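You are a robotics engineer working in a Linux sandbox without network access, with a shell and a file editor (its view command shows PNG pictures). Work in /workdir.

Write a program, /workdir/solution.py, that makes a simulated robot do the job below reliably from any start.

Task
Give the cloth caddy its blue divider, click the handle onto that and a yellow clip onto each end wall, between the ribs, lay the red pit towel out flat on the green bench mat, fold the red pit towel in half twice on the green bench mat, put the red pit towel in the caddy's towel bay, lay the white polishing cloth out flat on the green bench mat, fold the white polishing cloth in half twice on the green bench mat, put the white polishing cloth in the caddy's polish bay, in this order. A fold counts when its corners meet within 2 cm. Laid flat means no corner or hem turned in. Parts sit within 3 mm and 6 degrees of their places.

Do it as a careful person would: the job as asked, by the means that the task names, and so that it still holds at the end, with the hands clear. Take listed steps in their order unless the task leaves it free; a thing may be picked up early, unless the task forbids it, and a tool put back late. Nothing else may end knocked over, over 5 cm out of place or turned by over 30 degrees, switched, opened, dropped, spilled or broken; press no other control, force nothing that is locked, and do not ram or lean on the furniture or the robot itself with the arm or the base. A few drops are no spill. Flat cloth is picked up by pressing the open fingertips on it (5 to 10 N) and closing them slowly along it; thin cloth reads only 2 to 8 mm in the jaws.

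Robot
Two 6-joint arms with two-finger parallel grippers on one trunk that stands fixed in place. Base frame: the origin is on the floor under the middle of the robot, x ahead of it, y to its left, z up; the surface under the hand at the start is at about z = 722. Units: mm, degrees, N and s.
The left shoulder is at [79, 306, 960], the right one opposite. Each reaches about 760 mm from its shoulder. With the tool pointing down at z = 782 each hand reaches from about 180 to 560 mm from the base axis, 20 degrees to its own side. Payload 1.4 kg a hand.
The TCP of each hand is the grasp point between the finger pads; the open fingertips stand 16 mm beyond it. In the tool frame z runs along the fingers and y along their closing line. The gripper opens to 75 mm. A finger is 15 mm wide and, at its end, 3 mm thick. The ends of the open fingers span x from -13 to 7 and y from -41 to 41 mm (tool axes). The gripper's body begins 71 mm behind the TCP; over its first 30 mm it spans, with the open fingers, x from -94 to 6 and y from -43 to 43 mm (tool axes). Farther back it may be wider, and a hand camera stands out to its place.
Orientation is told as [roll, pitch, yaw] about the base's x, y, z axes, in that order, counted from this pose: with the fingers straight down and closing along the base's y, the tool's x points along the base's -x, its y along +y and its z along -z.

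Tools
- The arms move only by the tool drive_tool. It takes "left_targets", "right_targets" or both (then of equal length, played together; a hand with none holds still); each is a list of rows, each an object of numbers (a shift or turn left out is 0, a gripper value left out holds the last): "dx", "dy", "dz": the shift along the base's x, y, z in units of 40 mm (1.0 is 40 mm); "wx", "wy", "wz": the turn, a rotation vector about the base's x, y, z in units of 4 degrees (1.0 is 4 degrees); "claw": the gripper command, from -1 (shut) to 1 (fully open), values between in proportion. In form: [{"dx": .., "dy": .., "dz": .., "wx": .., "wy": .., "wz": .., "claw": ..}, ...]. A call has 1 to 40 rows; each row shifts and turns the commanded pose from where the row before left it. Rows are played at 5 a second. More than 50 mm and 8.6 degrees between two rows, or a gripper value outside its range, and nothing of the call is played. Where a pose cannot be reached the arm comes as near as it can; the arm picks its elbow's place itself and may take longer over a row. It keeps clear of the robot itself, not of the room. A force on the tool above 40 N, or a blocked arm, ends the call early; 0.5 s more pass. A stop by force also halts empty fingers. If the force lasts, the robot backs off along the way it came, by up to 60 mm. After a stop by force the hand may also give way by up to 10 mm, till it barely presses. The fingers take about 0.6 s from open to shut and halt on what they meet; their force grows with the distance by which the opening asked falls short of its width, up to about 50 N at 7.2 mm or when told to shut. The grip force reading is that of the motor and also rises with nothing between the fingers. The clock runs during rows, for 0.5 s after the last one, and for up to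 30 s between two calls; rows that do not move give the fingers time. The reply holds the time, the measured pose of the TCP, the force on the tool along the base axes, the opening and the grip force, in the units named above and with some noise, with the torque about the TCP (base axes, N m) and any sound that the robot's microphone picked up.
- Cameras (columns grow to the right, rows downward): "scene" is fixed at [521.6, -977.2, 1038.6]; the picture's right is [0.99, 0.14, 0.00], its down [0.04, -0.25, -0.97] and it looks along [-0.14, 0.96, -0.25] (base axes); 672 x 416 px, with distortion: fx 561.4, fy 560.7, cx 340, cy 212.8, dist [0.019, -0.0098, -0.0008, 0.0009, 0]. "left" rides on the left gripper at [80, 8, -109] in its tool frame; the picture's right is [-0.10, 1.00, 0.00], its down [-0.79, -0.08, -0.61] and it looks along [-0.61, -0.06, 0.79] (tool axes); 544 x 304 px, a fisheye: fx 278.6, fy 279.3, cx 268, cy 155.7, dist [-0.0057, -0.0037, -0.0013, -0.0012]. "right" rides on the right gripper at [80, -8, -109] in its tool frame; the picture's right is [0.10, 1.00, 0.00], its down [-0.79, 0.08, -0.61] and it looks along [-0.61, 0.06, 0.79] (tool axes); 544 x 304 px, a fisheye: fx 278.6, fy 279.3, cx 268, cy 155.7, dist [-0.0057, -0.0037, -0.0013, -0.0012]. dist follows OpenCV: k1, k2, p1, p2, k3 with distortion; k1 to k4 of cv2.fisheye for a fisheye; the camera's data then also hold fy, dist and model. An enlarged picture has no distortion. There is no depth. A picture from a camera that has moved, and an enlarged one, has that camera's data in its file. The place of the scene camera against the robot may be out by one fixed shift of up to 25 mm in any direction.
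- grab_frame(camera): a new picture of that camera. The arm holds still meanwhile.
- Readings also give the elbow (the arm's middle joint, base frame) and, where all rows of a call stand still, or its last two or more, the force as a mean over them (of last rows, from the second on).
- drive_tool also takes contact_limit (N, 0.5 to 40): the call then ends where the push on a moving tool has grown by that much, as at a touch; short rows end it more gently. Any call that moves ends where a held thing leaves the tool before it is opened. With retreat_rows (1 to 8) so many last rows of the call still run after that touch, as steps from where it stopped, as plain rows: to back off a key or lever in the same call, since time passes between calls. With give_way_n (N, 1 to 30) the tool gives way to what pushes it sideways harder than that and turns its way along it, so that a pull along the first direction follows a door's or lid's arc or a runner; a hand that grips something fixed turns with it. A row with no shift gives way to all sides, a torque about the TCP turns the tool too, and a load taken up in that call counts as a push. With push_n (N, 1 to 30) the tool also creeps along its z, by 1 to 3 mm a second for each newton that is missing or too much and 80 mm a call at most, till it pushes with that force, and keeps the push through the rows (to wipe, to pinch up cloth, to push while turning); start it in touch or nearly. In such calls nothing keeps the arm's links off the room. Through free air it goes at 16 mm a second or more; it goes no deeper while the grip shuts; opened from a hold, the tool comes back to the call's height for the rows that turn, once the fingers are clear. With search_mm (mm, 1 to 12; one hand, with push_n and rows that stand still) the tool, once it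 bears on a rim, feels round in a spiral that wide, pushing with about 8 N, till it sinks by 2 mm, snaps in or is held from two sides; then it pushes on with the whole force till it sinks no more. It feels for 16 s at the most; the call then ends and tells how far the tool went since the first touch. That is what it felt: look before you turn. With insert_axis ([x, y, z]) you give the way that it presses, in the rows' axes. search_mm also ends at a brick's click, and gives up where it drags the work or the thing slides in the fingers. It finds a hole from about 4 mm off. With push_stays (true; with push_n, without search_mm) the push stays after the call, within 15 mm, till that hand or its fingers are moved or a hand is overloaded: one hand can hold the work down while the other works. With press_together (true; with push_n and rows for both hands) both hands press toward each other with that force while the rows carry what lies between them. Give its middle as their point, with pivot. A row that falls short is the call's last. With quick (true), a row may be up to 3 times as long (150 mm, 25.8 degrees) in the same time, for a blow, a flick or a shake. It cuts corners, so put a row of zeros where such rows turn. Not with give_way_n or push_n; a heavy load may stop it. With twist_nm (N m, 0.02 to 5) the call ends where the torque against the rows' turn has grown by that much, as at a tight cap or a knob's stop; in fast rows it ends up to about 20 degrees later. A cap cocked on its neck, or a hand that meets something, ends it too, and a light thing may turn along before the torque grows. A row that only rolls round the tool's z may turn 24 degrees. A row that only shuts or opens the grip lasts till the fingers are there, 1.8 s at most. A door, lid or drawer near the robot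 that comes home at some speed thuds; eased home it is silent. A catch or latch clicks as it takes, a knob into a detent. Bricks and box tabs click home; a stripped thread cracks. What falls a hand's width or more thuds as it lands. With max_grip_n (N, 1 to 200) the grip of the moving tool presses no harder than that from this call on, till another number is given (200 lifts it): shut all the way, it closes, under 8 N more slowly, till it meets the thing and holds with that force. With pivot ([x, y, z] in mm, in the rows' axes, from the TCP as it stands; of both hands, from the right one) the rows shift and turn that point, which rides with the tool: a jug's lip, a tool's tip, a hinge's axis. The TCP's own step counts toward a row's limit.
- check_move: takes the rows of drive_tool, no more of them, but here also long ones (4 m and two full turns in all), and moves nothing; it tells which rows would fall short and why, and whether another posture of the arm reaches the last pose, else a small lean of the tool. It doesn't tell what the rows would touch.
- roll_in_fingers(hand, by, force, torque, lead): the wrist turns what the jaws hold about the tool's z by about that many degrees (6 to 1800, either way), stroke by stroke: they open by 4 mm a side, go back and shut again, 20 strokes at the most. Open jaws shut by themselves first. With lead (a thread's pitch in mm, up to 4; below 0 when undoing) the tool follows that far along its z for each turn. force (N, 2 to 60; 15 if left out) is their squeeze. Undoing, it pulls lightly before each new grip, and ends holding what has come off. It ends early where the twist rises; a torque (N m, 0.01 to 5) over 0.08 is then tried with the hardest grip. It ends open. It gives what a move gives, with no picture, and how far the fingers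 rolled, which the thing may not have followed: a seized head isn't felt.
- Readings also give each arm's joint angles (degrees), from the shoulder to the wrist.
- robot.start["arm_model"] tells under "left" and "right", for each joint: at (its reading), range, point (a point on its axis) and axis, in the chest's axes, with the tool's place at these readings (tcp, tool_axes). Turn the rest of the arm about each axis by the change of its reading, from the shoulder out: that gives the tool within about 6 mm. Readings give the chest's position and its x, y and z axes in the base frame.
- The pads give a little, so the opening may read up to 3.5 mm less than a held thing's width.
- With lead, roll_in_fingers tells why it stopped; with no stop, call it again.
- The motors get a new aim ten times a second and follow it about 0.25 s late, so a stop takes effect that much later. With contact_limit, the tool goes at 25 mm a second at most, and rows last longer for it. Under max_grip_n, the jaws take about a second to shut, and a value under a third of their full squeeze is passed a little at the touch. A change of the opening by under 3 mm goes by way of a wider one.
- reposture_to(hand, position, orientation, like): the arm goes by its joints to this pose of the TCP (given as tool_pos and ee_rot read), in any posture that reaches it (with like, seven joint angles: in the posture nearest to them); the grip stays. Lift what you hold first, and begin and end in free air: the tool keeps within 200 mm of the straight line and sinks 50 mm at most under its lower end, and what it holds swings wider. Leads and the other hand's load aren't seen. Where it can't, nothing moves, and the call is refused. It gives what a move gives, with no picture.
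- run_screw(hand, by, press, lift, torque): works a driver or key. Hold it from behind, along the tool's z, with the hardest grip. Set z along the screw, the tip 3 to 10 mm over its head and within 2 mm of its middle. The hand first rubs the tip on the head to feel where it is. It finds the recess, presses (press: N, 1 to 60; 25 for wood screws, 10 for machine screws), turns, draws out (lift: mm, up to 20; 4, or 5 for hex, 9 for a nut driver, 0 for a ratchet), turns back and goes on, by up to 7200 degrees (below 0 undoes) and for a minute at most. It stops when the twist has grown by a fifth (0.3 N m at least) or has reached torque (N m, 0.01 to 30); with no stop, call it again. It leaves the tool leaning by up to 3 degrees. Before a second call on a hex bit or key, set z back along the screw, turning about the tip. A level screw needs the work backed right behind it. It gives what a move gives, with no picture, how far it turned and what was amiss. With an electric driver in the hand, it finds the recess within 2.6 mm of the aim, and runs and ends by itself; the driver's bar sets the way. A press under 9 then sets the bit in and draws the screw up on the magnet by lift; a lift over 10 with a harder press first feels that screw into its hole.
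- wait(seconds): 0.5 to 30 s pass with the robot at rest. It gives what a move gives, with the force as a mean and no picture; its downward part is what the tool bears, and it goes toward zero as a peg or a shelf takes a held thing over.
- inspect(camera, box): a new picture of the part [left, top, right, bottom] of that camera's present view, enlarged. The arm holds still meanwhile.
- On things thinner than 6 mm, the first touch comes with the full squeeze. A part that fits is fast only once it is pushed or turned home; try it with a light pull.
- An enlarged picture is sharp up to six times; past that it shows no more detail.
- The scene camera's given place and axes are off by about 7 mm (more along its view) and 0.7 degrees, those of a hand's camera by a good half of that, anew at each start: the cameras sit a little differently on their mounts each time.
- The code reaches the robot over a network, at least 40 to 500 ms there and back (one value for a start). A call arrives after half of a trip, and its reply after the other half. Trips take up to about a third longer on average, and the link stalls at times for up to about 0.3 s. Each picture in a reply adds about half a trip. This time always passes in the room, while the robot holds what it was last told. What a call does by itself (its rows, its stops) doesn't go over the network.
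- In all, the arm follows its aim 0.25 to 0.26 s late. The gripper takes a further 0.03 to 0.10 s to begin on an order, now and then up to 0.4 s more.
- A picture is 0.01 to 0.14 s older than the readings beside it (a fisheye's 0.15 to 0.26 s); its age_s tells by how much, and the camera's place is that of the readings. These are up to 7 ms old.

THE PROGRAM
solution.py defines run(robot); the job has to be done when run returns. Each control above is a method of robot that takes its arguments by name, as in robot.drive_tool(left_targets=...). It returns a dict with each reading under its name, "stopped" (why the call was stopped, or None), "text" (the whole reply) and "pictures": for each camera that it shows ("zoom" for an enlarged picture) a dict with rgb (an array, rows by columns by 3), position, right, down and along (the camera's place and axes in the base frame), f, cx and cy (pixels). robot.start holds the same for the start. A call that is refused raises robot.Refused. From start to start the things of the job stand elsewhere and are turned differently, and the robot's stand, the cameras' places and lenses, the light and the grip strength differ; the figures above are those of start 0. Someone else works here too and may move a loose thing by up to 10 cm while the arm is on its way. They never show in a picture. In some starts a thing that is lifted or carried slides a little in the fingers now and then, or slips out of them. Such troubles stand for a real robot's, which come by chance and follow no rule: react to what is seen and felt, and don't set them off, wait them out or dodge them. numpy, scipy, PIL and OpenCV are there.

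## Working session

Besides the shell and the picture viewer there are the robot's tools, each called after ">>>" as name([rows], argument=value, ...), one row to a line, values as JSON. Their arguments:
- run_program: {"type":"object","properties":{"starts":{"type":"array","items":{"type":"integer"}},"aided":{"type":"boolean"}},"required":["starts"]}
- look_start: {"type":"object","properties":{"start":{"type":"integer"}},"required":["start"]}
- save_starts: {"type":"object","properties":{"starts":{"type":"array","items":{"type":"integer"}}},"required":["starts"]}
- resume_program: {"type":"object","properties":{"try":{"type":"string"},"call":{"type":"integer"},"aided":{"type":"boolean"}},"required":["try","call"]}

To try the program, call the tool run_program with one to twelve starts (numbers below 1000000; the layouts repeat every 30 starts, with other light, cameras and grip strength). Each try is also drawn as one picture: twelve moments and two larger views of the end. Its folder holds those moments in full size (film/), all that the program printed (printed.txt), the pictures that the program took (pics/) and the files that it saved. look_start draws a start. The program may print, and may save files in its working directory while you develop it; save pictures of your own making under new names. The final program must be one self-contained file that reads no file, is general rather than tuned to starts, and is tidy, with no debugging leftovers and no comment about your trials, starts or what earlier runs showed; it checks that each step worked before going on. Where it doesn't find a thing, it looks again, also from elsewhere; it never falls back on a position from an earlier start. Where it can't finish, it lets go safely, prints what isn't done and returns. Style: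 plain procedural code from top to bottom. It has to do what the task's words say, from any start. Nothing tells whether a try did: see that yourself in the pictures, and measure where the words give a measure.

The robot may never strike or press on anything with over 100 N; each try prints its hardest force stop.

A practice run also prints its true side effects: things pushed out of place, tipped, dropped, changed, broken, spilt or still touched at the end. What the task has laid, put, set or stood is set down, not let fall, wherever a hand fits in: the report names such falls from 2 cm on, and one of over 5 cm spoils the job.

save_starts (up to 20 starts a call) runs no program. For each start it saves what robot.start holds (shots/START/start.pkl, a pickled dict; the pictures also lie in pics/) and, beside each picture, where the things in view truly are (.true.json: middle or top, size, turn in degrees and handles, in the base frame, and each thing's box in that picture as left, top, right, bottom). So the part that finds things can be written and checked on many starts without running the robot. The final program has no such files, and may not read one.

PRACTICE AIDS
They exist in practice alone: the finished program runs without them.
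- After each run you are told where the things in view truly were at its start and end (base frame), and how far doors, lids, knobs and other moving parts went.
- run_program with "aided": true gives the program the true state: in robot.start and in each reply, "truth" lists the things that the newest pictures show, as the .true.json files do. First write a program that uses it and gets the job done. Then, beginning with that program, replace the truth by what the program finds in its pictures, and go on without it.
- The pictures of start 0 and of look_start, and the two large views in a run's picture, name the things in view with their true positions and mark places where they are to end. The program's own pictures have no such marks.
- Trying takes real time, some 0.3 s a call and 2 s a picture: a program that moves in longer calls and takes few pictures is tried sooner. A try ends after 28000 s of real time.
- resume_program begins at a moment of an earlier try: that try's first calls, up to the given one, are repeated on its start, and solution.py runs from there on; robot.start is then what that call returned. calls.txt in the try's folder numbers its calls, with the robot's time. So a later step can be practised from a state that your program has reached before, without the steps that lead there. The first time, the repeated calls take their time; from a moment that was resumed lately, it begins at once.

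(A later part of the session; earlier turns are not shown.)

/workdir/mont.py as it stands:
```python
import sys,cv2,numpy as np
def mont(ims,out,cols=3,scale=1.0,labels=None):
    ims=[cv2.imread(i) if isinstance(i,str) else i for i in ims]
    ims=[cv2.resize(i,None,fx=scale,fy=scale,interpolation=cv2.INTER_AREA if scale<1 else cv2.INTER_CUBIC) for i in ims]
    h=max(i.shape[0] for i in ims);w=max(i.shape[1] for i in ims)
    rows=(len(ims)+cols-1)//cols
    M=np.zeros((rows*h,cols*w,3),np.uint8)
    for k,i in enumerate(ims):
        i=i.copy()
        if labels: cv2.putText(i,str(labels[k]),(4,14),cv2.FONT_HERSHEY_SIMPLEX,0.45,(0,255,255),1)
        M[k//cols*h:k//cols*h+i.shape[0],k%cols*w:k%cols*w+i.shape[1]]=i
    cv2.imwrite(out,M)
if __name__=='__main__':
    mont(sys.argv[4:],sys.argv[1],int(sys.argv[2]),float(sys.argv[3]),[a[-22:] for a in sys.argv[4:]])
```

View /workdir/v/a.png

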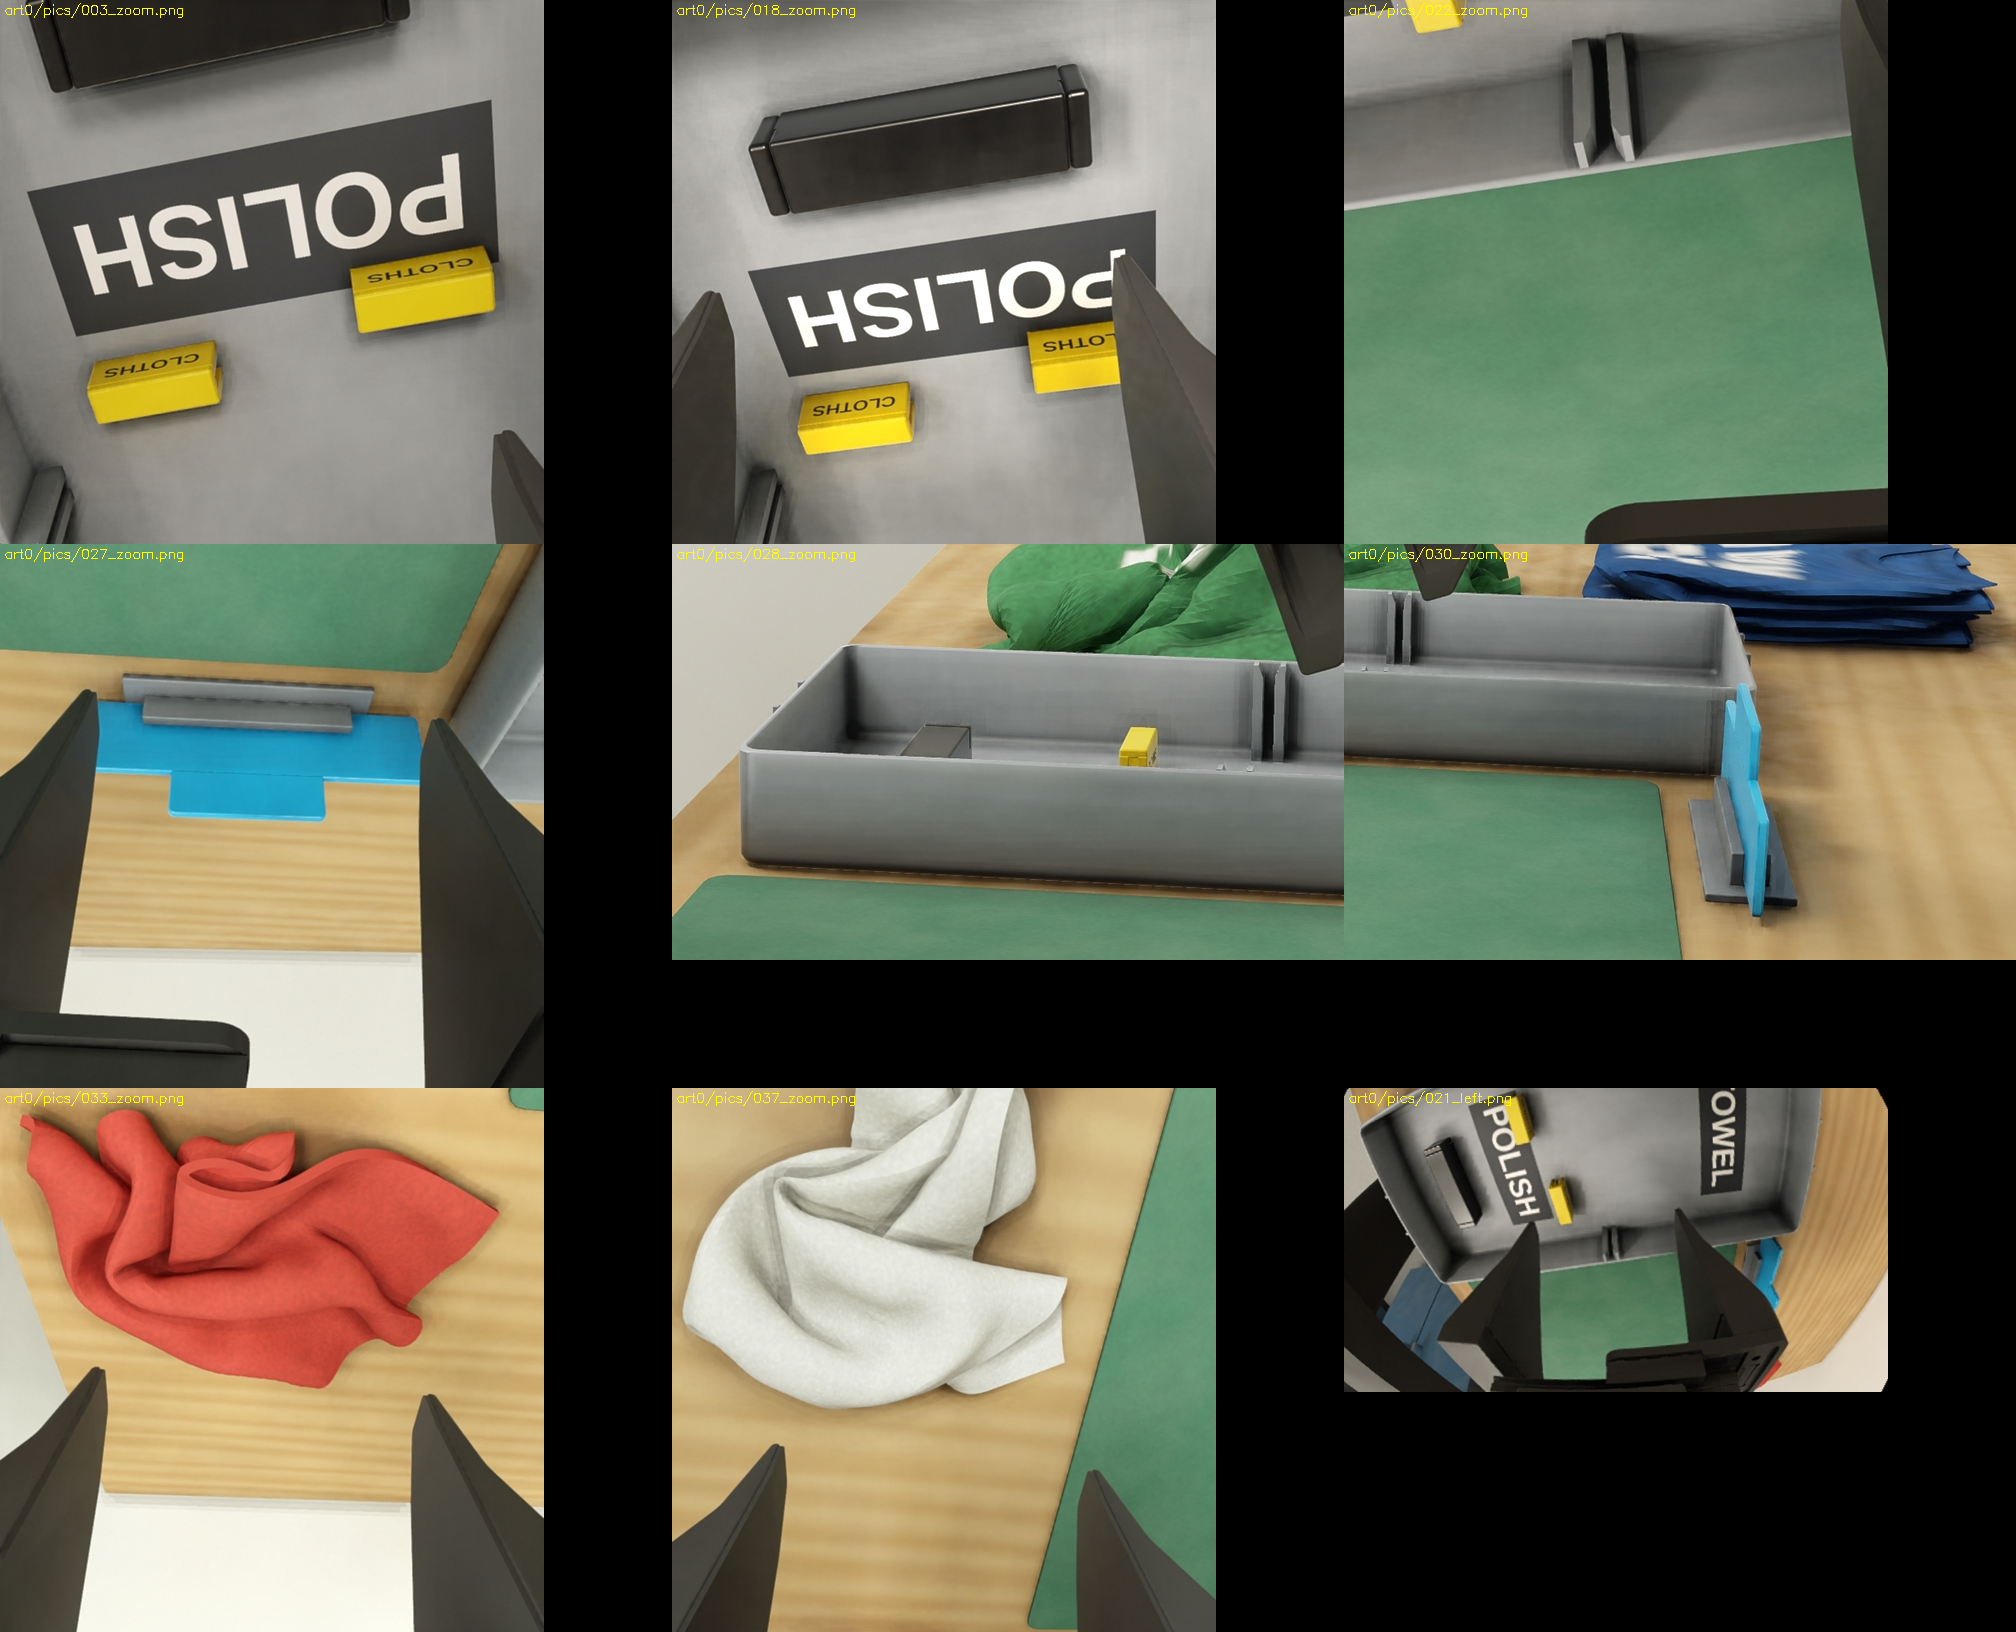

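```bash
cd /workdir; mkdir -p src; cat > src/p0_base.py <<'E'
import numpy as np, pickle, time, os, cv2
from scipy.spatial.transform import Rotation as Rot
LOG=[]
S={}
DOWN=np.diag([-1.,1,-1])
SIDE={'left':1,'right':-1}
def rot(rpy): return Rot.from_euler('xyz',rpy,degrees=True).as_matrix()@DOWN
def rv(v): return Rot.from_rotvec(np.array(v,float),degrees=True).as_matrix()
def vec(R): return Rot.from_matrix(R).as_rotvec(degrees=True)
def unit(v): v=np.array(v,float); return v/np.linalg.norm(v)
LIM=np.array([[-148,148],[-88,118],[2,175],[-88,88],[2,178],[-118,118]])
def ik(h,p,R):
    W=p-44.06*R[:,0]-166.3*R[:,2]-np.array([60,300*SIDE[h],960.])
    a=np.arctan2(W[1],W[0]); e=np.array([np.cos(a),np.sin(a),0]); n=np.array([-e[1],e[0],0])
    z=R[:,2]; t=np.arctan2(z@e,z[2])%(2*np.pi)
    r=W@e-20-74*np.sin(t); hh=W[2]-74*np.cos(t); d=np.hypot(r,hh)
    if d>516.1: return None
    b=np.arccos((d*d-264**2-252.2**2)/(2*264*252.2))
    q2=np.arctan2(r,hh)-np.arctan2(252.2*np.sin(b),264+252.2*np.cos(b))
    q3=b+np.radians(13.77); q4=t-q2-q3
    q5=np.pi/2-np.arcsin(np.clip(z@n,-1,1))
    x0=e*np.cos(t)-np.array([0,0,1])*np.sin(t)
    q6=np.arctan2(np.cross(x0,R[:,0])@z,x0@R[:,0])
    return np.degrees([a,q2,q3,q4,q5,q6])
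def fk(h,q):
    a,q2,q3,q4,q5,q6=np.radians(q); t=q2+q3+q4; f=q2+q3-np.radians(13.77)
    e=np.array([np.cos(a),np.sin(a),0]); n=np.array([-e[1],e[0],0]); up=np.array([0,0,1.])
    W=np.array([60,300*SIDE[h],960.])+e*(20+264*np.sin(q2)+252.2*np.sin(f)+74*np.sin(t))+up*(264*np.cos(q2)+252.2*np.cos(f)+74*np.cos(t))
    z=(e*np.sin(t)+up*np.cos(t))*np.sin(q5)+n*np.cos(q5)
    x0=e*np.cos(t)-up*np.sin(t); x=x0*np.cos(q6)+np.cross(z,x0)*np.sin(q6)
    return W+44.06*x+166.3*z,np.column_stack([x,np.cross(z,x),z])
def ok(h,p,R,m=4):
    q=ik(h,np.array(p,float),R)
    return q is not None and q[2]>35 and np.all(q>LIM[:,0]+m) and np.all(q<LIM[:,1]-m)
def orient(h,p,yaw,tilt0=0):
    d=unit([p[0]-60,p[1]-300*SIDE[h],0])
    for t in sorted(range(-40,80,2),key=lambda t:abs(t-tilt0)):
        R=rv(np.cross([0,0,-1],d)*t)@rot([0,0,yaw])
        if ok(h,p,R): return R
def call(name,**k):
    t=time.time()
    r=getattr(S['robot'],name)(**k)
    d={a:b for a,b in r.items() if a!='pictures'}
    d['pictures']={c:{a:b for a,b in p.items() if a!='rgb'} for c,p in r.get('pictures',{}).items()}
    for c,p in r.get('pictures',{}).items(): cv2.imwrite('p%03d_%s.png'%(len(LOG)+1,k.get('camera')),p['rgb'][...,::-1])
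    LOG.append((name,k,d,dict(S['cmd'])))
    if 'left_tool_pos' in r:
        S['last']=r
        h='left' if 'left_targets' in k else 'right'
        print(len(LOG),'real %.1f'%(time.time()-t),h,*[r.get(x) for x in ('time_s','stopped',h+'_tool_pos',h+'_ee_rot',h+'_wrist_force',h+'_opening',h+'_grasp_force')],'cmd',S['cmd'][h][0].round(1),[l for l in r['text'].split('\n') if not l.startswith(('left','right','chest','time'))])
    if 'truth' in r: S['truth'].update({t['name']:t for t in r['truth']})
    return r
def pose(h): return np.array(S['last'][h+'_tool_pos']),rot(S['last'][h+'_ee_rot'])
def rows_to(h,p=None,R=None,claw=None,step=35,turn=7,n=None):
    p0,R0=S['cmd'][h]
    p=p0 if p is None else np.array(p,float); R=R0 if R is None else R
    d=p-p0; w=vec(R@R0.T)
    n=n or int(max(np.linalg.norm(d)/step,np.linalg.norm(w)/turn))+1
    row=dict(zip(['dx','dy','dz','wx','wy','wz'],[float(x) for x in list(d/40/n)+list(w/4/n)]))
    rows=[dict(row) for i in range(n)]
    if claw is not None:
        for i in range(n): rows[i]['claw']=float(np.clip((S['claw'][h]+(claw-S['claw'][h])*(i+1)/n)/37.5-1,-1,1))
        S['claw'][h]=claw
    S['cmd'][h]=(p,R)
    return rows
def play(h,rows,**k):
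    for i in range(0,len(rows),40):
        r=call('drive_tool',**{h+'_targets':rows[i:i+40]},**k)
        if r['stopped']: S['cmd'][h]=pose(h); break
    return r
def go(h,p=None,R=None,claw=None,step=35,turn=7,n=None,**k): return play(h,rows_to(h,p,R,claw,step,turn,n),**k)
def init(robot):
    S.update(robot=robot,last=robot.start,truth={t['name']:t for t in robot.start.get('truth',[])})
    S['cmd']={}
    if 'left_tool_pos' not in robot.start: S['last']=robot.wait(seconds=0.5)
    S['cmd']={h:pose(h) for h in SIDE}; S['claw']={h:S['last'][h+'_opening'] for h in SIDE}
def run(robot):
    init(robot)
    try: main()
    finally: pickle.dump((LOG,{k:v for k,v in robot.start.items() if k!='pictures'}),open('log.pkl','wb'))
E
python3 - <<'E'
exec(open('/workdir/src/p0_base.py').read())
for s in (0,1,5):
  st=pickle.load(open(f'/workdir/shots/{s}/start.pkl','rb'))
  for h in SIDE:
    q=ik(h,np.array(st[h+'_tool_pos']),rot(st[h+'_ee_rot']));print(q.round(2),st['arm_model'][h]['at'],fk(h,q)[0].round(1),st[h+'_tool_pos'])
L=pickle.load(open('/workdir/runs/003_start0/log.pkl','rb'))
for n,k,d in L[12:]:
  if n=='drive_tool':
    h='left' if 'left_targets' in k else 'right'
    print(ik(h,np.array(d[h+'_tool_pos']),rot(d[h+'_ee_rot'])).round(1),d[h+'_joint angles'])
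E
cat src/p0_base.py > solution.py; cat >> solution.py <<'E'
def main():
    print(os.getcwd(), os.cpu_count(), time.strftime('%X'))
    h='right'; N='white polishing cloth'
    mat=np.array(S['truth']['green bench mat']['top'])
    go('left',[300,350,950],rot([0,0,0]))
    C=np.array(S['truth'][N]['own_corners']); cen=np.array(S['truth'][N]['centre'])
    i=np.argmax(np.linalg.norm((C-cen)[:,:2],axis=1)-2*C[:,2])
    d=unit((cen-C[i])*[1,1,0]); g=C[i]+18*d
    yaw=(np.degrees(np.arctan2(d[1],d[0]))+90)%180-90
    R=orient(h,g,yaw)
    go(h,[g[0],g[1],800],R,30)
    go(h,[g[0],g[1],750],step=15)
    go(h,[g[0],g[1],738],step=5)
    go(h,[g[0],g[1],728],step=5)
    call('inspect',camera=h,box=[170,20,370,220])
    go(h,claw=0,n=8)
    call('inspect',camera=h,box=[170,20,370,220])
    go(h,[g[0],g[1],800],step=15)
    call('inspect',camera=h,box=[170,20,370,220])
    p=[g[0]+50,g[1],1170]
    go(h,p,orient(h,p,0))
    call('grab_frame',camera='scene'); print(S['truth'][N])
    p=mat+[-50,-70,400];go(h,p,orient(h,p,0))
    p=mat+[130,130,30];go(h,p,orient(h,p,30),step=25)
    call('grab_frame',camera='scene'); print(S['truth'][N])
    go(h,claw=30,n=2)
    go(h,p+[0,0,80],claw=75)
    go(h,mat+[-90,0,260],rot([0,0,0]))
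    call('grab_frame',camera='scene'); print(S['truth'][N])
    call('grab_frame',camera=h)
    call('inspect',camera=h,box=[120,0,424,304])
    print(time.strftime('%X'))
E
```

```text
[18.03 25.73 81.64 72.01 89.36 17.33] [-18.08, 25.7, 0.0, 81.67, 71.99, 90.64, -17.37] [385.2 421.6 941.4] [385.2, 421.6, 941.4]
[ 1.17  6.49 92.49 80.81 89.5   1.17] [1.21, 6.5, 0.0, 92.47, 80.8, 89.53, 1.16] [ 317.9 -292.4 1002.9] [317.9, -292.4, 1002.9]
[-52.05  32.02  71.96  75.76  90.47 -51.36] [52.04, 31.97, 0.0, 72.05, 75.68, 89.49, 51.35] [269.  -26.2 942.8] [269.0, -26.2, 942.8]
[  1.42  -5.14 104.13  80.79  89.4    1.32] [1.41, -5.15, 0.0, 104.11, 80.87, 89.37, 1.33] [ 264.4 -292.2 1003.5] [264.4, -292.2, 1003.5]
[17.98 25.64 81.66 71.95 89.29 17.38] [-18.0, 25.59, 0.0, 81.74, 71.92, 90.7, -17.41] [385.4 421.6 941.8] [385.4, 421.6, 941.8]
[  0.89  -5.12 118.8   66.22  89.3    0.59] [0.88, -5.21, 0.0, 118.81, 66.27, 89.32, 0.6] [ 261.2 -294.4  939.2] [261.2, -294.4, 939.2]
[-32.3  34.1  99.3  48.4  90.3 -32.2] [32.3, 34.1, 0.0, 99.3, 48.4, 89.7, 32.3]
[-32.1  51.5  63.7  63.4  90.8  55.3] [32.1, 51.4, 0.0, 63.8, 63.4, 89.1, -55.3]
[-7.4 24.9 95.3 60.2 90.6 -3.5] [7.4, 24.9, 0.0, 95.2, 60.3, 89.3, 3.5]
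[24.9 42.2 75.4 45.6 97.5 23.2] [25.0, 42.2, 0.0, 75.4, 45.6, 97.5, 23.3]
[-15.4  50.9  49.2  56.8  85.5 -12.8] [-15.4, 50.8, 0.0, 49.4, 56.7, 85.5, -12.7]
[-20.8  30.8  87.4  64.2  88.8 -21. ] [-20.8, 30.8, 0.0, 87.5, 64.1, 88.7, -21.1]
```

>>> run_program(starts=[2,6,20,9], aided=true)

```text
start 2: the program ran to its end; ended at 30 s after 21 calls; force stops 0; side effects: none; picture: runs/004_start2/film.png
truly, at the start (base frame, mm): blue divider middle [625.0, -100.0, 757.0], turned -90.0 degrees; carrying handle middle [360.0, 104.0, 736.0], turned -96.0 degrees; yellow label clip middle [412.0, 131.0, 735.0], turned -90.0 degrees; yellow label clip middle [412.0, 55.0, 735.0], turned -90.0 degrees; red pit towel middle [631.0, -401.0, 735.0], its own corners [[546.0, -362.0, 725.0], [527.0, -452.0, 729.0], [731.0, -437.0, 725.0], [710.0, -268.0, 727.0]], 54% lying open; green bench mat top [435.0, -175.0, 724.0], turned -90.0 degrees; caddy's towel bay top [549.0, 93.0, 726.0], turned -90.0 degrees; white polishing cloth middle [337.0, -419.0, 741.0], its own corners [[248.0, -371.0, 738.0], [260.0, -432.0, 737.0], [400.0, -450.0, 723.0], [383.0, -341.0, 723.0]], 24% lying open; caddy's polish bay top [371.0, 93.0, 726.0], turned -90.0 degrees; green club t-shirt middle [417.0, 357.0, 748.0], its own corners (two of the hem, then the upper outer ends) [[524.0, 305.0, 724.0], [429.0, 400.0, 724.0], [426.0, 369.0, 728.0], [461.0, 268.0, 723.0]], the middle of its top edge [351.0, 372.0, 726.0], 22% lying open; folded blue t-shirt middle [688.0, 364.0, 753.0], turned -89.0 degrees; folded blue t-shirt middle [685.0, 368.0, 732.0], turned -91.0 degrees; cloth caddy middle [460.0, 93.0, 744.0], turned -90.0 degrees
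truly, at the end (base frame, mm): blue divider middle [625.0, -100.0, 757.0], turned -90.0 degrees; carrying handle middle [360.0, 104.0, 736.0], turned -96.0 degrees; yellow label clip middle [412.0, 131.0, 735.0], turned -90.0 degrees; yellow label clip middle [412.0, 55.0, 735.0], turned -90.0 degrees; red pit towel middle [631.0, -401.0, 735.0], its own corners [[546.0, -362.0, 725.0], [527.0, -452.0, 729.0], [731.0, -437.0, 725.0], [710.0, -268.0, 727.0]], 54% lying open; green bench mat top [435.0, -175.0, 724.0], turned -90.0 degrees; caddy's towel bay top [549.0, 93.0, 726.0], turned -90.0 degrees; white polishing cloth middle [338.0, -419.0, 741.0], its own corners [[248.0, -372.0, 739.0], [260.0, -432.0, 737.0], [400.0, -450.0, 723.0], [384.0, -341.0, 723.0]], 24% lying open; caddy's polish bay top [371.0, 93.0, 726.0], turned -90.0 degrees; green club t-shirt middle [417.0, 357.0, 748.0], its own corners (two of the hem, then the upper outer ends) [[524.0, 305.0, 724.0], [429.0, 400.0, 724.0], [426.0, 369.0, 728.0], [461.0, 268.0, 723.0]], the middle of its top edge [351.0, 372.0, 726.0], 22% lying open; cloth caddy middle [460.0, 93.0, 744.0], turned -90.0 degrees; folded blue t-shirt middle [688.0, 364.0, 753.0], turned -89.0 degrees; folded blue t-shirt middle [685.0, 368.0, 732.0], turned -91.0 degrees
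, 1.0] 75.3 0.1 cmd [300. 350. 950.] []
2 real 2.5 right 4.0 None [375.4, -353.6, 807.4] [-0.6, -0.2, 58.1] [-0.6, 0.9, 1.4] 30.1 0.1 cmd [ 373.9 -356.5  800. ] []
3 real 1.4 right 5.5 None [376.1, -354.8, 757.4] [-0.3, 0.0, 59.3] [0.7, 0.0, 1.3] 30.1 0.1 cmd [ 373.9 -356.5  750. ] []
4 real 2.4 right 6.8 None [378.4, -355.0, 745.4] [-0.8, -0.3, 59.3] [0.5, 0.9, 1.6] 30.1 0.2 cmd [ 373.9 -356.5  738. ] []
5 real 2.9 right 8.1 None [378.3, -355.2, 738.1] [-0.8, -0.3, 59.3] [-0.1, 1.4, 5.8] 30.1 0.4 cmd [ 373.9 -356.5  728. ] []
7 real 8.7 right 11.9 None [378.2, -355.7, 737.1] [-0.7, -0.1, 59.3] [-1.0, 0.6, 5.3] 0.1 43.9 cmd [ 373.9 -356.5  728. ] []
9 real 3.2 right 13.9 None [371.0, -355.0, 791.2] [0.3, 0.5, 59.3] [-0.9, 0.0, -2.4] 0.1 44.2 cmd [ 373.9 -356.5  800. ] []
11 real 2.4 right 17.2 None [427.9, -354.5, 1174.8] [-7.2, -37.4, 4.5] [-4.1, 1.9, -5.5] 0.1 44.0 cmd [ 423.9 -356.5 1170. ] []
{'name': 'white polishing cloth', 'centre': [338.0, -419.0, 741.0], 'corners': [[348.0, -497.0, 745.0], [381.0, -509.0, 724.0], [384.0, -341.0, 723.0], [248.0, -372.0, 739.0]], 'top_z': 788.0, 'own_corners': [[248.0, -372.0, 739.0], [260.0, -432.0, 737.0], [400.0, -450.0, 723.0], [384.0, -341.0, 723.0]], 'lies_open': 0.24}
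13 real 1.2 right 19.0 None [388.4, -250.7, 1120.2] [3.3, -25.2, 0.6] [3.8, 0.3, 2.9] 0.1 43.6 cmd [ 385. -245. 1124.] []
14 real 3.3 right 23.4 None [568.8, -47.9, 759.6] [-1.1, -21.5, 28.7] [-7.4, -4.0, 0.5] 0.1 44.6 cmd [565. -45. 754.] []
{'name': 'white polishing cloth', 'centre': [338.0, -419.0, 741.0], 'corners': [[348.0, -497.0, 745.0], [381.0, -509.0, 724.0], [384.0, -341.0, 723.0], [248.0, -372.0, 739.0]], 'top_z': 788.0, 'own_corners': [[248.0, -372.0, 739.0], [260.0, -432.0, 737.0], [400.0, -450.0, 723.0], [384.0, -341.0, 723.0]], 'lies_open': 0.24}
16 real 1.0 right 25.0 None [566.7, -47.7, 761.0] [-1.2, -20.9, 29.1] [-6.3, -2.9, 0.7] 30.0 0.1 cmd [565. -45. 754.] []
17 real 1.0 right 26.3 None [576.9, -43.6, 841.7] [-1.4, -23.7, 29.3] [-2.3, -1.9, -0.4] 74.8 0.0 cmd [565. -45. 834.] []
18 real 1.7 right 28.8 None [354.5, -170.3, 980.8] [0.1, -1.6, 1.6] [3.4, 2.5, 2.1] 74.8 0.1 cmd [ 345. -175.  984.] []
{'name': 'white polishing cloth', 'centre': [338.0, -419.0, 741.0], 'corners': [[348.0, -497.0, 745.0], [381.0, -509.0, 724.0], [384.0, -341.0, 723.0], [248.0, -372.0, 739.0]], 'top_z': 788.0, 'own_corners': [[248.0, -372.0, 739.0], [260.0, -432.0, 737.0], [400.0, -450.0, 723.0], [384.0, -341.0, 723.0]], 'lies_open': 0.24}
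13:36:01

start 6: the program ran to its end; ended at 29 s after 21 calls; force stops 0; side effects: none; picture: runs/004_start6/film.png
truly, at the start (base frame, mm): blue divider middle [625.0, -150.0, 757.0], turned -90.0 degrees; carrying handle middle [352.0, 33.0, 736.0], turned -176.0 degrees; yellow label clip middle [412.0, 81.0, 735.0], turned -90.0 degrees; yellow label clip middle [412.0, 5.0, 735.0], turned -90.0 degrees; red pit towel middle [655.0, -497.0, 740.0], its own corners [[598.0, -468.0, 726.0], [591.0, -585.0, 728.0], [740.0, -446.0, 725.0], [619.0, -374.0, 726.0]], 38% lying open; green bench mat top [435.0, -225.0, 724.0], turned -90.0 degrees; caddy's towel bay top [549.0, 43.0, 726.0], turned -90.0 degrees; white polishing cloth middle [399.0, -492.0, 739.0], its own corners [[295.0, -451.0, 733.0], [331.0, -494.0, 743.0], [452.0, -508.0, 724.0], [461.0, -413.0, 736.0]], 24% lying open; caddy's polish bay top [371.0, 43.0, 726.0], turned -90.0 degrees; green club t-shirt middle [417.0, 307.0, 748.0], its own corners (two of the hem, then the upper outer ends) [[524.0, 255.0, 724.0], [429.0, 350.0, 724.0], [426.0, 319.0, 728.0], [461.0, 218.0, 723.0]], the middle of its top edge [351.0, 322.0, 726.0], 22% lying open; folded blue t-shirt middle [688.0, 314.0, 753.0], turned -89.0 degrees; folded blue t-shirt middle [685.0, 318.0, 732.0], turned -91.0 degrees; cloth caddy middle [460.0, 43.0, 744.0], turned -90.0 degrees
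truly, at the end (base frame, mm): blue divider middle [625.0, -150.0, 757.0], turned -90.0 degrees; carrying handle middle [352.0, 33.0, 736.0], turned -176.0 degrees; yellow label clip middle [412.0, 81.0, 735.0], turned -90.0 degrees; yellow label clip middle [412.0, 5.0, 735.0], turned -90.0 degrees; red pit towel middle [655.0, -497.0, 740.0], its own corners [[598.0, -468.0, 726.0], [591.0, -585.0, 728.0], [740.0, -446.0, 725.0], [619.0, -374.0, 726.0]], 38% lying open; green bench mat top [435.0, -225.0, 724.0], turned -90.0 degrees; caddy's towel bay top [549.0, 43.0, 726.0], turned -90.0 degrees; white polishing cloth middle [556.0, -140.0, 742.0], its own corners [[557.0, -114.0, 741.0], [515.0, -94.0, 750.0], [483.0, -224.0, 725.0], [526.0, -218.0, 751.0]], 25% lying open; caddy's polish bay top [371.0, 43.0, 726.0], turned -90.0 degrees; green club t-shirt middle [417.0, 307.0, 748.0], its own corners (two of the hem, then the upper outer ends) [[524.0, 255.0, 724.0], [429.0, 350.0, 724.0], [426.0, 319.0, 728.0], [461.0, 218.0, 723.0]], the middle of its top edge [351.0, 322.0, 726.0], 22% lying open; cloth caddy middle [460.0, 43.0, 744.0], turned -90.0 degrees; folded blue t-shirt middle [688.0, 314.0, 753.0], turned -89.0 degrees; folded blue t-shirt middle [685.0, 318.0, 732.0], turned -91.0 degrees
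 [300. 350. 950.] []
2 real 2.6 right 3.5 None [304.3, -451.1, 803.5] [-0.1, 1.1, -21.6] [-2.0, 1.8, 0.7] 29.8 0.1 cmd [ 311.7 -457.6  800. ] []
3 real 2.1 right 5.1 None [313.4, -457.6, 757.0] [-0.3, -0.2, -21.6] [0.3, 0.1, 1.8] 29.8 0.0 cmd [ 311.7 -457.6  750. ] []
4 real 4.0 right 6.4 None [316.5, -459.6, 744.4] [-0.4, -0.8, -21.6] [0.0, 0.1, 3.6] 29.8 0.1 cmd [ 311.7 -457.6  738. ] []
5 real 2.8 right 7.7 None [317.3, -460.1, 739.2] [-0.4, -1.0, -21.6] [-0.1, -0.1, 5.4] 29.8 0.0 cmd [ 311.7 -457.6  728. ] []
7 real 12.6 right 10.5 None [317.7, -458.8, 738.8] [0.0, -1.0, -21.6] [-0.1, 0.4, 9.5] 2.5 37.1 cmd [ 311.7 -457.6  728. ] []
9 real 11.7 right 12.5 None [308.0, -452.8, 788.8] [0.3, 0.7, -21.6] [0.4, 0.7, -2.7] 2.5 37.0 cmd [ 311.7 -457.6  800. ] []
11 real 15.3 right 15.7 None [361.1, -459.1, 1176.2] [-19.0, -34.2, 4.1] [-2.3, 0.4, -2.5] 2.5 37.0 cmd [ 361.7 -457.6 1170. ] []
{'name': 'white polishing cloth', 'centre': [403.0, -462.0, 1089.0], 'corners': [[391.0, -506.0, 962.0], [454.0, -463.0, 1008.0], [436.0, -414.0, 1077.0], [350.0, -459.0, 1156.0]], 'top_z': 1192.0, 'own_corners': [[353.0, -462.0, 1145.0], [389.0, -443.0, 1066.0], [369.0, -471.0, 936.0], [408.0, -499.0, 1008.0]], 'lies_open': 0.1}
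13 real 5.3 right 17.8 None [387.7, -300.3, 1126.7] [-0.7, -26.9, 0.8] [-1.7, -0.5, -1.5] 2.5 37.3 cmd [ 385. -295. 1124.] []
14 real 15.3 right 22.3 None [567.6, -100.2, 758.4] [-2.6, -17.2, 28.9] [-7.9, -5.4, 0.5] 2.5 37.5 cmd [565. -95. 754.] []
{'name': 'white polishing cloth', 'centre': [555.0, -141.0, 742.0], 'corners': [[502.0, -245.0, 740.0], [622.0, -130.0, 763.0], [603.0, -67.0, 750.0], [458.0, -186.0, 745.0]], 'top_z': 773.0, 'own_corners': [[558.0, -113.0, 737.0], [515.0, -99.0, 748.0], [483.0, -224.0, 725.0], [526.0, -218.0, 751.0]], 'lies_open': 0.24}
16 real 4.4 right 24.5 None [567.6, -98.9, 762.0] [-2.8, -17.0, 29.6] [-2.6, -1.5, 0.5] 30.0 0.1 cmd [565. -95. 754.] []
17 real 3.0 right 25.8 None [573.3, -97.2, 833.3] [-2.9, -18.2, 29.7] [-4.9, -2.7, -0.5] 75.3 0.0 cmd [565. -95. 834.] []
18 real 1.8 right 28.3 None [355.7, -222.2, 982.3] [-0.3, -1.2, 1.7] [4.1, 1.8, 1.6] 75.3 0.2 cmd [ 345. -225.  984.] []
{'name': 'white polishing cloth', 'centre': [556.0, -140.0, 742.0], 'corners': [[500.0, -245.0, 740.0], [621.0, -143.0, 750.0], [606.0, -63.0, 747.0], [458.0, -174.0, 746.0]], 'top_z': 775.0, 'own_corners': [[557.0, -114.0, 741.0], [515.0, -94.0, 750.0], [483.0, -224.0, 725.0], [526.0, -218.0, 751.0]], 'lies_open': 0.25}
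13:36:59

start 20: the program ran to its end; ended at 29 s after 21 calls; force stops 0; side effects: none; picture: runs/004_start20/film.png
truly, at the start (base frame, mm): blue divider middle [625.0, -150.0, 757.0], turned -90.0 degrees; carrying handle middle [333.0, 35.0, 736.0], turned -177.0 degrees; yellow label clip middle [417.0, 57.0, 735.0], turned 59.0 degrees; yellow label clip middle [412.0, 5.0, 735.0], turned -90.0 degrees; red pit towel middle [644.0, -502.0, 739.0], its own corners [[600.0, -476.0, 725.0], [582.0, -592.0, 729.0], [739.0, -449.0, 725.0], [610.0, -377.0, 726.0]], 40% lying open; green bench mat top [435.0, -225.0, 724.0], turned -90.0 degrees; caddy's towel bay top [549.0, 43.0, 726.0], turned -90.0 degrees; white polishing cloth middle [348.0, -461.0, 739.0], its own corners [[256.0, -415.0, 739.0], [264.0, -469.0, 732.0], [429.0, -504.0, 723.0], [404.0, -379.0, 725.0]], 27% lying open; caddy's polish bay top [371.0, 43.0, 726.0], turned -90.0 degrees; green club t-shirt middle [418.0, 306.0, 748.0], its own corners (two of the hem, then the upper outer ends) [[524.0, 255.0, 724.0], [429.0, 350.0, 724.0], [426.0, 319.0, 728.0], [461.0, 217.0, 723.0]], the middle of its top edge [352.0, 322.0, 726.0], 22% lying open; folded blue t-shirt middle [688.0, 314.0, 753.0], turned -89.0 degrees; folded blue t-shirt middle [685.0, 317.0, 732.0], turned -91.0 degrees; cloth caddy middle [460.0, 43.0, 744.0], turned -90.0 degrees
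truly, at the end (base frame, mm): blue divider middle [625.0, -150.0, 757.0], turned -90.0 degrees; carrying handle middle [333.0, 35.0, 736.0], turned -177.0 degrees; yellow label clip middle [417.0, 57.0, 735.0], turned 59.0 degrees; yellow label clip middle [412.0, 5.0, 735.0], turned -90.0 degrees; red pit towel middle [644.0, -502.0, 739.0], its own corners [[600.0, -476.0, 725.0], [582.0, -592.0, 729.0], [739.0, -449.0, 725.0], [610.0, -377.0, 726.0]], 40% lying open; green bench mat top [435.0, -225.0, 724.0], turned -90.0 degrees; caddy's towel bay top [549.0, 43.0, 726.0], turned -90.0 degrees; white polishing cloth middle [347.0, -461.0, 739.0], its own corners [[256.0, -415.0, 739.0], [264.0, -469.0, 732.0], [429.0, -504.0, 723.0], [398.0, -374.0, 725.0]], 26% lying open; caddy's polish bay top [371.0, 43.0, 726.0], turned -90.0 degrees; green club t-shirt middle [418.0, 306.0, 748.0], its own corners (two of the hem, then the upper outer ends) [[524.0, 255.0, 724.0], [429.0, 350.0, 724.0], [426.0, 319.0, 728.0], [461.0, 217.0, 723.0]], the middle of its top edge [352.0, 322.0, 726.0], 22% lying open; cloth caddy middle [460.0, 43.0, 744.0], turned -90.0 degrees; folded blue t-shirt middle [688.0, 314.0, 753.0], turned -89.0 degrees; folded blue t-shirt middle [685.0, 317.0, 732.0], turned -91.0 degrees
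 1.7] 75.0 0.0 cmd [300. 350. 950.] []
2 real 2.7 right 3.7 None [392.0, -390.3, 808.8] [0.3, 0.2, 53.1] [0.3, 0.7, 1.5] 30.2 0.0 cmd [ 393.8 -393.9  800. ] []
3 real 1.3 right 5.2 None [396.2, -391.8, 758.2] [-0.3, 0.0, 55.4] [-0.4, -0.3, 2.2] 30.2 0.1 cmd [ 393.8 -393.9  750. ] []
4 real 2.3 right 6.5 None [399.2, -392.4, 746.2] [-0.8, -0.3, 55.4] [-0.7, 1.2, 2.0] 30.2 0.1 cmd [ 393.8 -393.9  738. ] []
5 real 3.1 right 7.8 None [399.8, -392.5, 740.7] [-1.0, -0.4, 55.4] [-0.8, 0.0, 5.6] 30.2 0.1 cmd [ 393.8 -393.9  728. ] []
7 real 6.9 right 11.0 None [397.7, -392.8, 740.6] [-0.6, 0.1, 55.4] [0.8, -0.2, 6.5] 0.0 45.9 cmd [ 393.8 -393.9  728. ] []
9 real 3.5 right 13.0 None [390.3, -392.0, 788.8] [0.5, 0.6, 55.4] [-0.5, 0.1, -1.5] 0.0 45.5 cmd [ 393.8 -393.9  800. ] []
11 real 2.5 right 16.3 None [446.8, -392.7, 1174.4] [-11.5, -38.8, 5.5] [-4.4, 0.5, -6.8] 0.0 45.8 cmd [ 443.8 -393.9 1170. ] []
{'name': 'white polishing cloth', 'centre': [347.0, -461.0, 739.0], 'corners': [[359.0, -534.0, 743.0], [439.0, -526.0, 724.0], [398.0, -374.0, 725.0], [256.0, -415.0, 739.0]], 'top_z': 778.0, 'own_corners': [[256.0, -415.0, 739.0], [264.0, -469.0, 732.0], [429.0, -504.0, 723.0], [398.0, -374.0, 725.0]], 'lies_open': 0.26}
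13 real 1.2 right 18.1 None [393.4, -300.2, 1121.4] [-0.9, -26.4, 1.1] [4.2, -0.5, 3.3] 0.0 46.1 cmd [ 385. -295. 1124.] []
14 real 3.2 right 22.7 None [570.0, -97.3, 758.8] [-2.9, -17.1, 29.5] [-10.1, -4.8, 0.1] 0.0 46.3 cmd [565. -95. 754.] []
{'name': 'white polishing cloth', 'centre': [347.0, -461.0, 739.0], 'corners': [[359.0, -534.0, 743.0], [439.0, -526.0, 724.0], [398.0, -374.0, 725.0], [256.0, -415.0, 739.0]], 'top_z': 778.0, 'own_corners': [[256.0, -415.0, 739.0], [264.0, -469.0, 732.0], [429.0, -504.0, 723.0], [398.0, -374.0, 725.0]], 'lies_open': 0.26}
16 real 1.3 right 24.8 None [571.1, -97.8, 762.9] [-3.0, -16.8, 29.5] [5.5, 1.9, 0.0] 30.1 0.1 cmd [565. -95. 754.] []
17 real 1.0 right 26.1 None [584.6, -91.9, 858.4] [-3.6, -21.6, 29.9] [-5.9, -2.5, 1.4] 74.7 0.1 cmd [565. -95. 834.] []
18 real 1.7 right 28.6 None [356.9, -222.1, 981.3] [-0.4, -1.7, 1.4] [2.8, 1.0, 2.6] 74.7 0.1 cmd [ 345. -225.  984.] []
{'name': 'white polishing cloth', 'centre': [347.0, -461.0, 739.0], 'corners': [[359.0, -534.0, 743.0], [439.0, -526.0, 724.0], [398.0, -374.0, 725.0], [256.0, -415.0, 739.0]], 'top_z': 778.0, 'own_corners': [[256.0, -415.0, 739.0], [264.0, -469.0, 732.0], [429.0, -504.0, 723.0], [398.0, -374.0, 725.0]], 'lies_open': 0.26}
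13:36:01

start 9: the program ran to its end; ended at 27 s after 21 calls; force stops 0; side effects: none; picture: runs/004_start9/film.png
truly, at the start (base frame, mm): blue divider middle [625.0, -100.0, 757.0], turned -90.0 degrees; carrying handle middle [335.0, 93.0, 736.0], turned -90.0 degrees; yellow label clip middle [426.0, 115.0, 735.0], turned -166.0 degrees; yellow label clip middle [412.0, 55.0, 735.0], turned -90.0 degrees; red pit towel middle [596.0, -425.0, 737.0], its own corners [[523.0, -378.0, 725.0], [492.0, -466.0, 730.0], [694.0, -477.0, 726.0], [688.0, -302.0, 726.0]], 50% lying open; green bench mat top [435.0, -175.0, 724.0], turned -90.0 degrees; caddy's towel bay top [549.0, 93.0, 726.0], turned -90.0 degrees; white polishing cloth middle [363.0, -426.0, 738.0], its own corners [[272.0, -376.0, 742.0], [302.0, -447.0, 746.0], [441.0, -436.0, 723.0], [389.0, -333.0, 726.0]], 25% lying open; caddy's polish bay top [371.0, 93.0, 726.0], turned -90.0 degrees; green club t-shirt middle [418.0, 356.0, 748.0], its own corners (two of the hem, then the upper outer ends) [[524.0, 305.0, 724.0], [429.0, 400.0, 724.0], [426.0, 369.0, 728.0], [461.0, 267.0, 723.0]], the middle of its top edge [352.0, 372.0, 726.0], 22% lying open; folded blue t-shirt middle [688.0, 364.0, 753.0], turned -89.0 degrees; folded blue t-shirt middle [685.0, 367.0, 732.0], turned -91.0 degrees; cloth caddy middle [460.0, 93.0, 744.0], turned -90.0 degrees
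truly, at the end (base frame, mm): blue divider middle [625.0, -100.0, 757.0], turned -90.0 degrees; carrying handle middle [335.0, 93.0, 736.0], turned -90.0 degrees; yellow label clip middle [426.0, 115.0, 735.0], turned -166.0 degrees; yellow label clip middle [412.0, 55.0, 735.0], turned -90.0 degrees; red pit towel middle [596.0, -425.0, 737.0], its own corners [[523.0, -378.0, 725.0], [492.0, -466.0, 730.0], [694.0, -477.0, 726.0], [688.0, -302.0, 726.0]], 50% lying open; green bench mat top [435.0, -175.0, 724.0], turned -90.0 degrees; caddy's towel bay top [549.0, 93.0, 726.0], turned -90.0 degrees; white polishing cloth middle [363.0, -426.0, 738.0], its own corners [[272.0, -377.0, 743.0], [302.0, -447.0, 746.0], [441.0, -436.0, 723.0], [386.0, -347.0, 730.0]], 25% lying open; caddy's polish bay top [371.0, 93.0, 726.0], turned -90.0 degrees; green club t-shirt middle [418.0, 356.0, 748.0], its own corners (two of the hem, then the upper outer ends) [[524.0, 305.0, 724.0], [429.0, 400.0, 724.0], [426.0, 369.0, 728.0], [461.0, 267.0, 723.0]], the middle of its top edge [352.0, 372.0, 726.0], 22% lying open; cloth caddy middle [460.0, 93.0, 744.0], turned -90.0 degrees; folded blue t-shirt middle [688.0, 364.0, 753.0], turned -89.0 degrees; folded blue t-shirt middle [685.0, 367.0, 732.0], turned -91.0 degrees
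.8, 1.3] 75.0 0.1 cmd [300. 350. 950.] []
2 real 2.9 right 4.3 None [387.5, -346.2, 809.6] [-0.9, -0.6, 73.5] [0.2, 1.6, 1.9] 30.4 0.0 cmd [ 384.2 -350.3  800. ] []
3 real 1.2 right 5.7 None [385.5, -346.4, 758.1] [-0.3, -0.4, 74.3] [0.6, 1.6, 2.1] 30.4 0.1 cmd [ 384.2 -350.3  750. ] []
4 real 1.8 right 6.8 None [388.5, -346.8, 745.5] [-0.7, -0.5, 74.3] [0.9, 0.9, 2.2] 30.4 0.0 cmd [ 384.2 -350.3  738. ] []
5 real 2.5 right 8.0 None [389.2, -347.2, 738.7] [-0.7, -0.4, 74.3] [-0.1, 1.5, 4.7] 29.8 0.2 cmd [ 384.2 -350.3  728. ] []
7 real 9.4 right 11.3 None [387.4, -347.1, 738.6] [-0.4, -0.4, 74.3] [0.3, 2.0, 8.0] 0.1 41.2 cmd [ 384.2 -350.3  728. ] []
9 real 3.6 right 13.0 None [379.8, -347.9, 790.6] [0.8, -0.1, 74.2] [-1.2, 0.7, -1.7] 0.1 41.2 cmd [ 384.2 -350.3  800. ] []
11 real 3.2 right 16.2 None [439.4, -347.6, 1174.0] [-6.4, -39.6, 4.2] [-4.4, 0.4, -5.4] 0.1 40.8 cmd [ 434.2 -350.3 1170. ] []
{'name': 'white polishing cloth', 'centre': [363.0, -426.0, 738.0], 'corners': [[370.0, -494.0, 740.0], [424.0, -495.0, 727.0], [393.0, -344.0, 723.0], [272.0, -377.0, 743.0]], 'top_z': 776.0, 'own_corners': [[272.0, -377.0, 743.0], [302.0, -447.0, 746.0], [441.0, -436.0, 723.0], [386.0, -347.0, 730.0]], 'lies_open': 0.25}
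13 real 1.1 right 17.7 None [395.8, -248.0, 1121.7] [3.4, -26.1, 0.2] [4.3, 0.7, 4.1] 0.1 41.0 cmd [ 385. -245. 1124.] []
14 real 3.1 right 22.0 None [573.9, -44.8, 765.6] [-0.8, -22.4, 28.7] [-7.0, -4.1, -0.2] 0.1 40.9 cmd [565. -45. 754.] []
{'name': 'white polishing cloth', 'centre': [363.0, -426.0, 738.0], 'corners': [[370.0, -494.0, 740.0], [424.0, -495.0, 727.0], [393.0, -344.0, 723.0], [272.0, -377.0, 743.0]], 'top_z': 776.0, 'own_corners': [[272.0, -377.0, 743.0], [302.0, -447.0, 746.0], [441.0, -436.0, 723.0], [386.0, -347.0, 730.0]], 'lies_open': 0.25}
16 real 1.0 right 23.5 None [565.6, -48.3, 755.2] [-0.9, -19.8, 29.3] [5.4, 1.9, 0.0] 30.0 0.1 cmd [565. -45. 754.] []
17 real 0.8 right 24.7 None [577.6, -43.3, 853.2] [-1.1, -24.3, 29.3] [-8.6, -4.5, 1.2] 74.6 0.2 cmd [565. -45. 834.] []
18 real 1.7 right 27.1 None [354.4, -168.5, 980.6] [0.1, -0.4, 1.3] [3.3, 2.5, 2.7] 74.6 0.1 cmd [ 345. -175.  984.] []
{'name': 'white polishing cloth', 'centre': [363.0, -426.0, 738.0], 'corners': [[370.0, -494.0, 740.0], [424.0, -495.0, 727.0], [393.0, -344.0, 723.0], [272.0, -377.0, 743.0]], 'top_z': 776.0, 'own_corners': [[272.0, -377.0, 743.0], [302.0, -447.0, 746.0], [441.0, -436.0, 723.0], [386.0, -347.0, 730.0]], 'lies_open': 0.25}
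13:36:00
```

```bash
cd /workdir; head -2 runs/004_start6/printed.txt | cut -c1-200; P=runs/004_start6; Q=runs/004_start9; python3 mont.py v/a.png 4 0.8 $P/p006_right.png $P/p008_right.png $P/p010_right.png $P/p012_scene.png $P/p021_right.png $Q/p006_right.png $Q/p008_right.png $Q/p010_right.png runs/004_start2/p00[68]_right.png runs/004_start20/p00[68]_right.png
```

```text
/workdir/runs/004_start6 2 13:35:16
1 real 1.7 left 1.2 None [299.3, 352.5, 946.3] [0.3, 1.2, -0.5] [2.5, 0.6, 0.3] 74.9 0.1 cmd [300. 350. 950.] []
```

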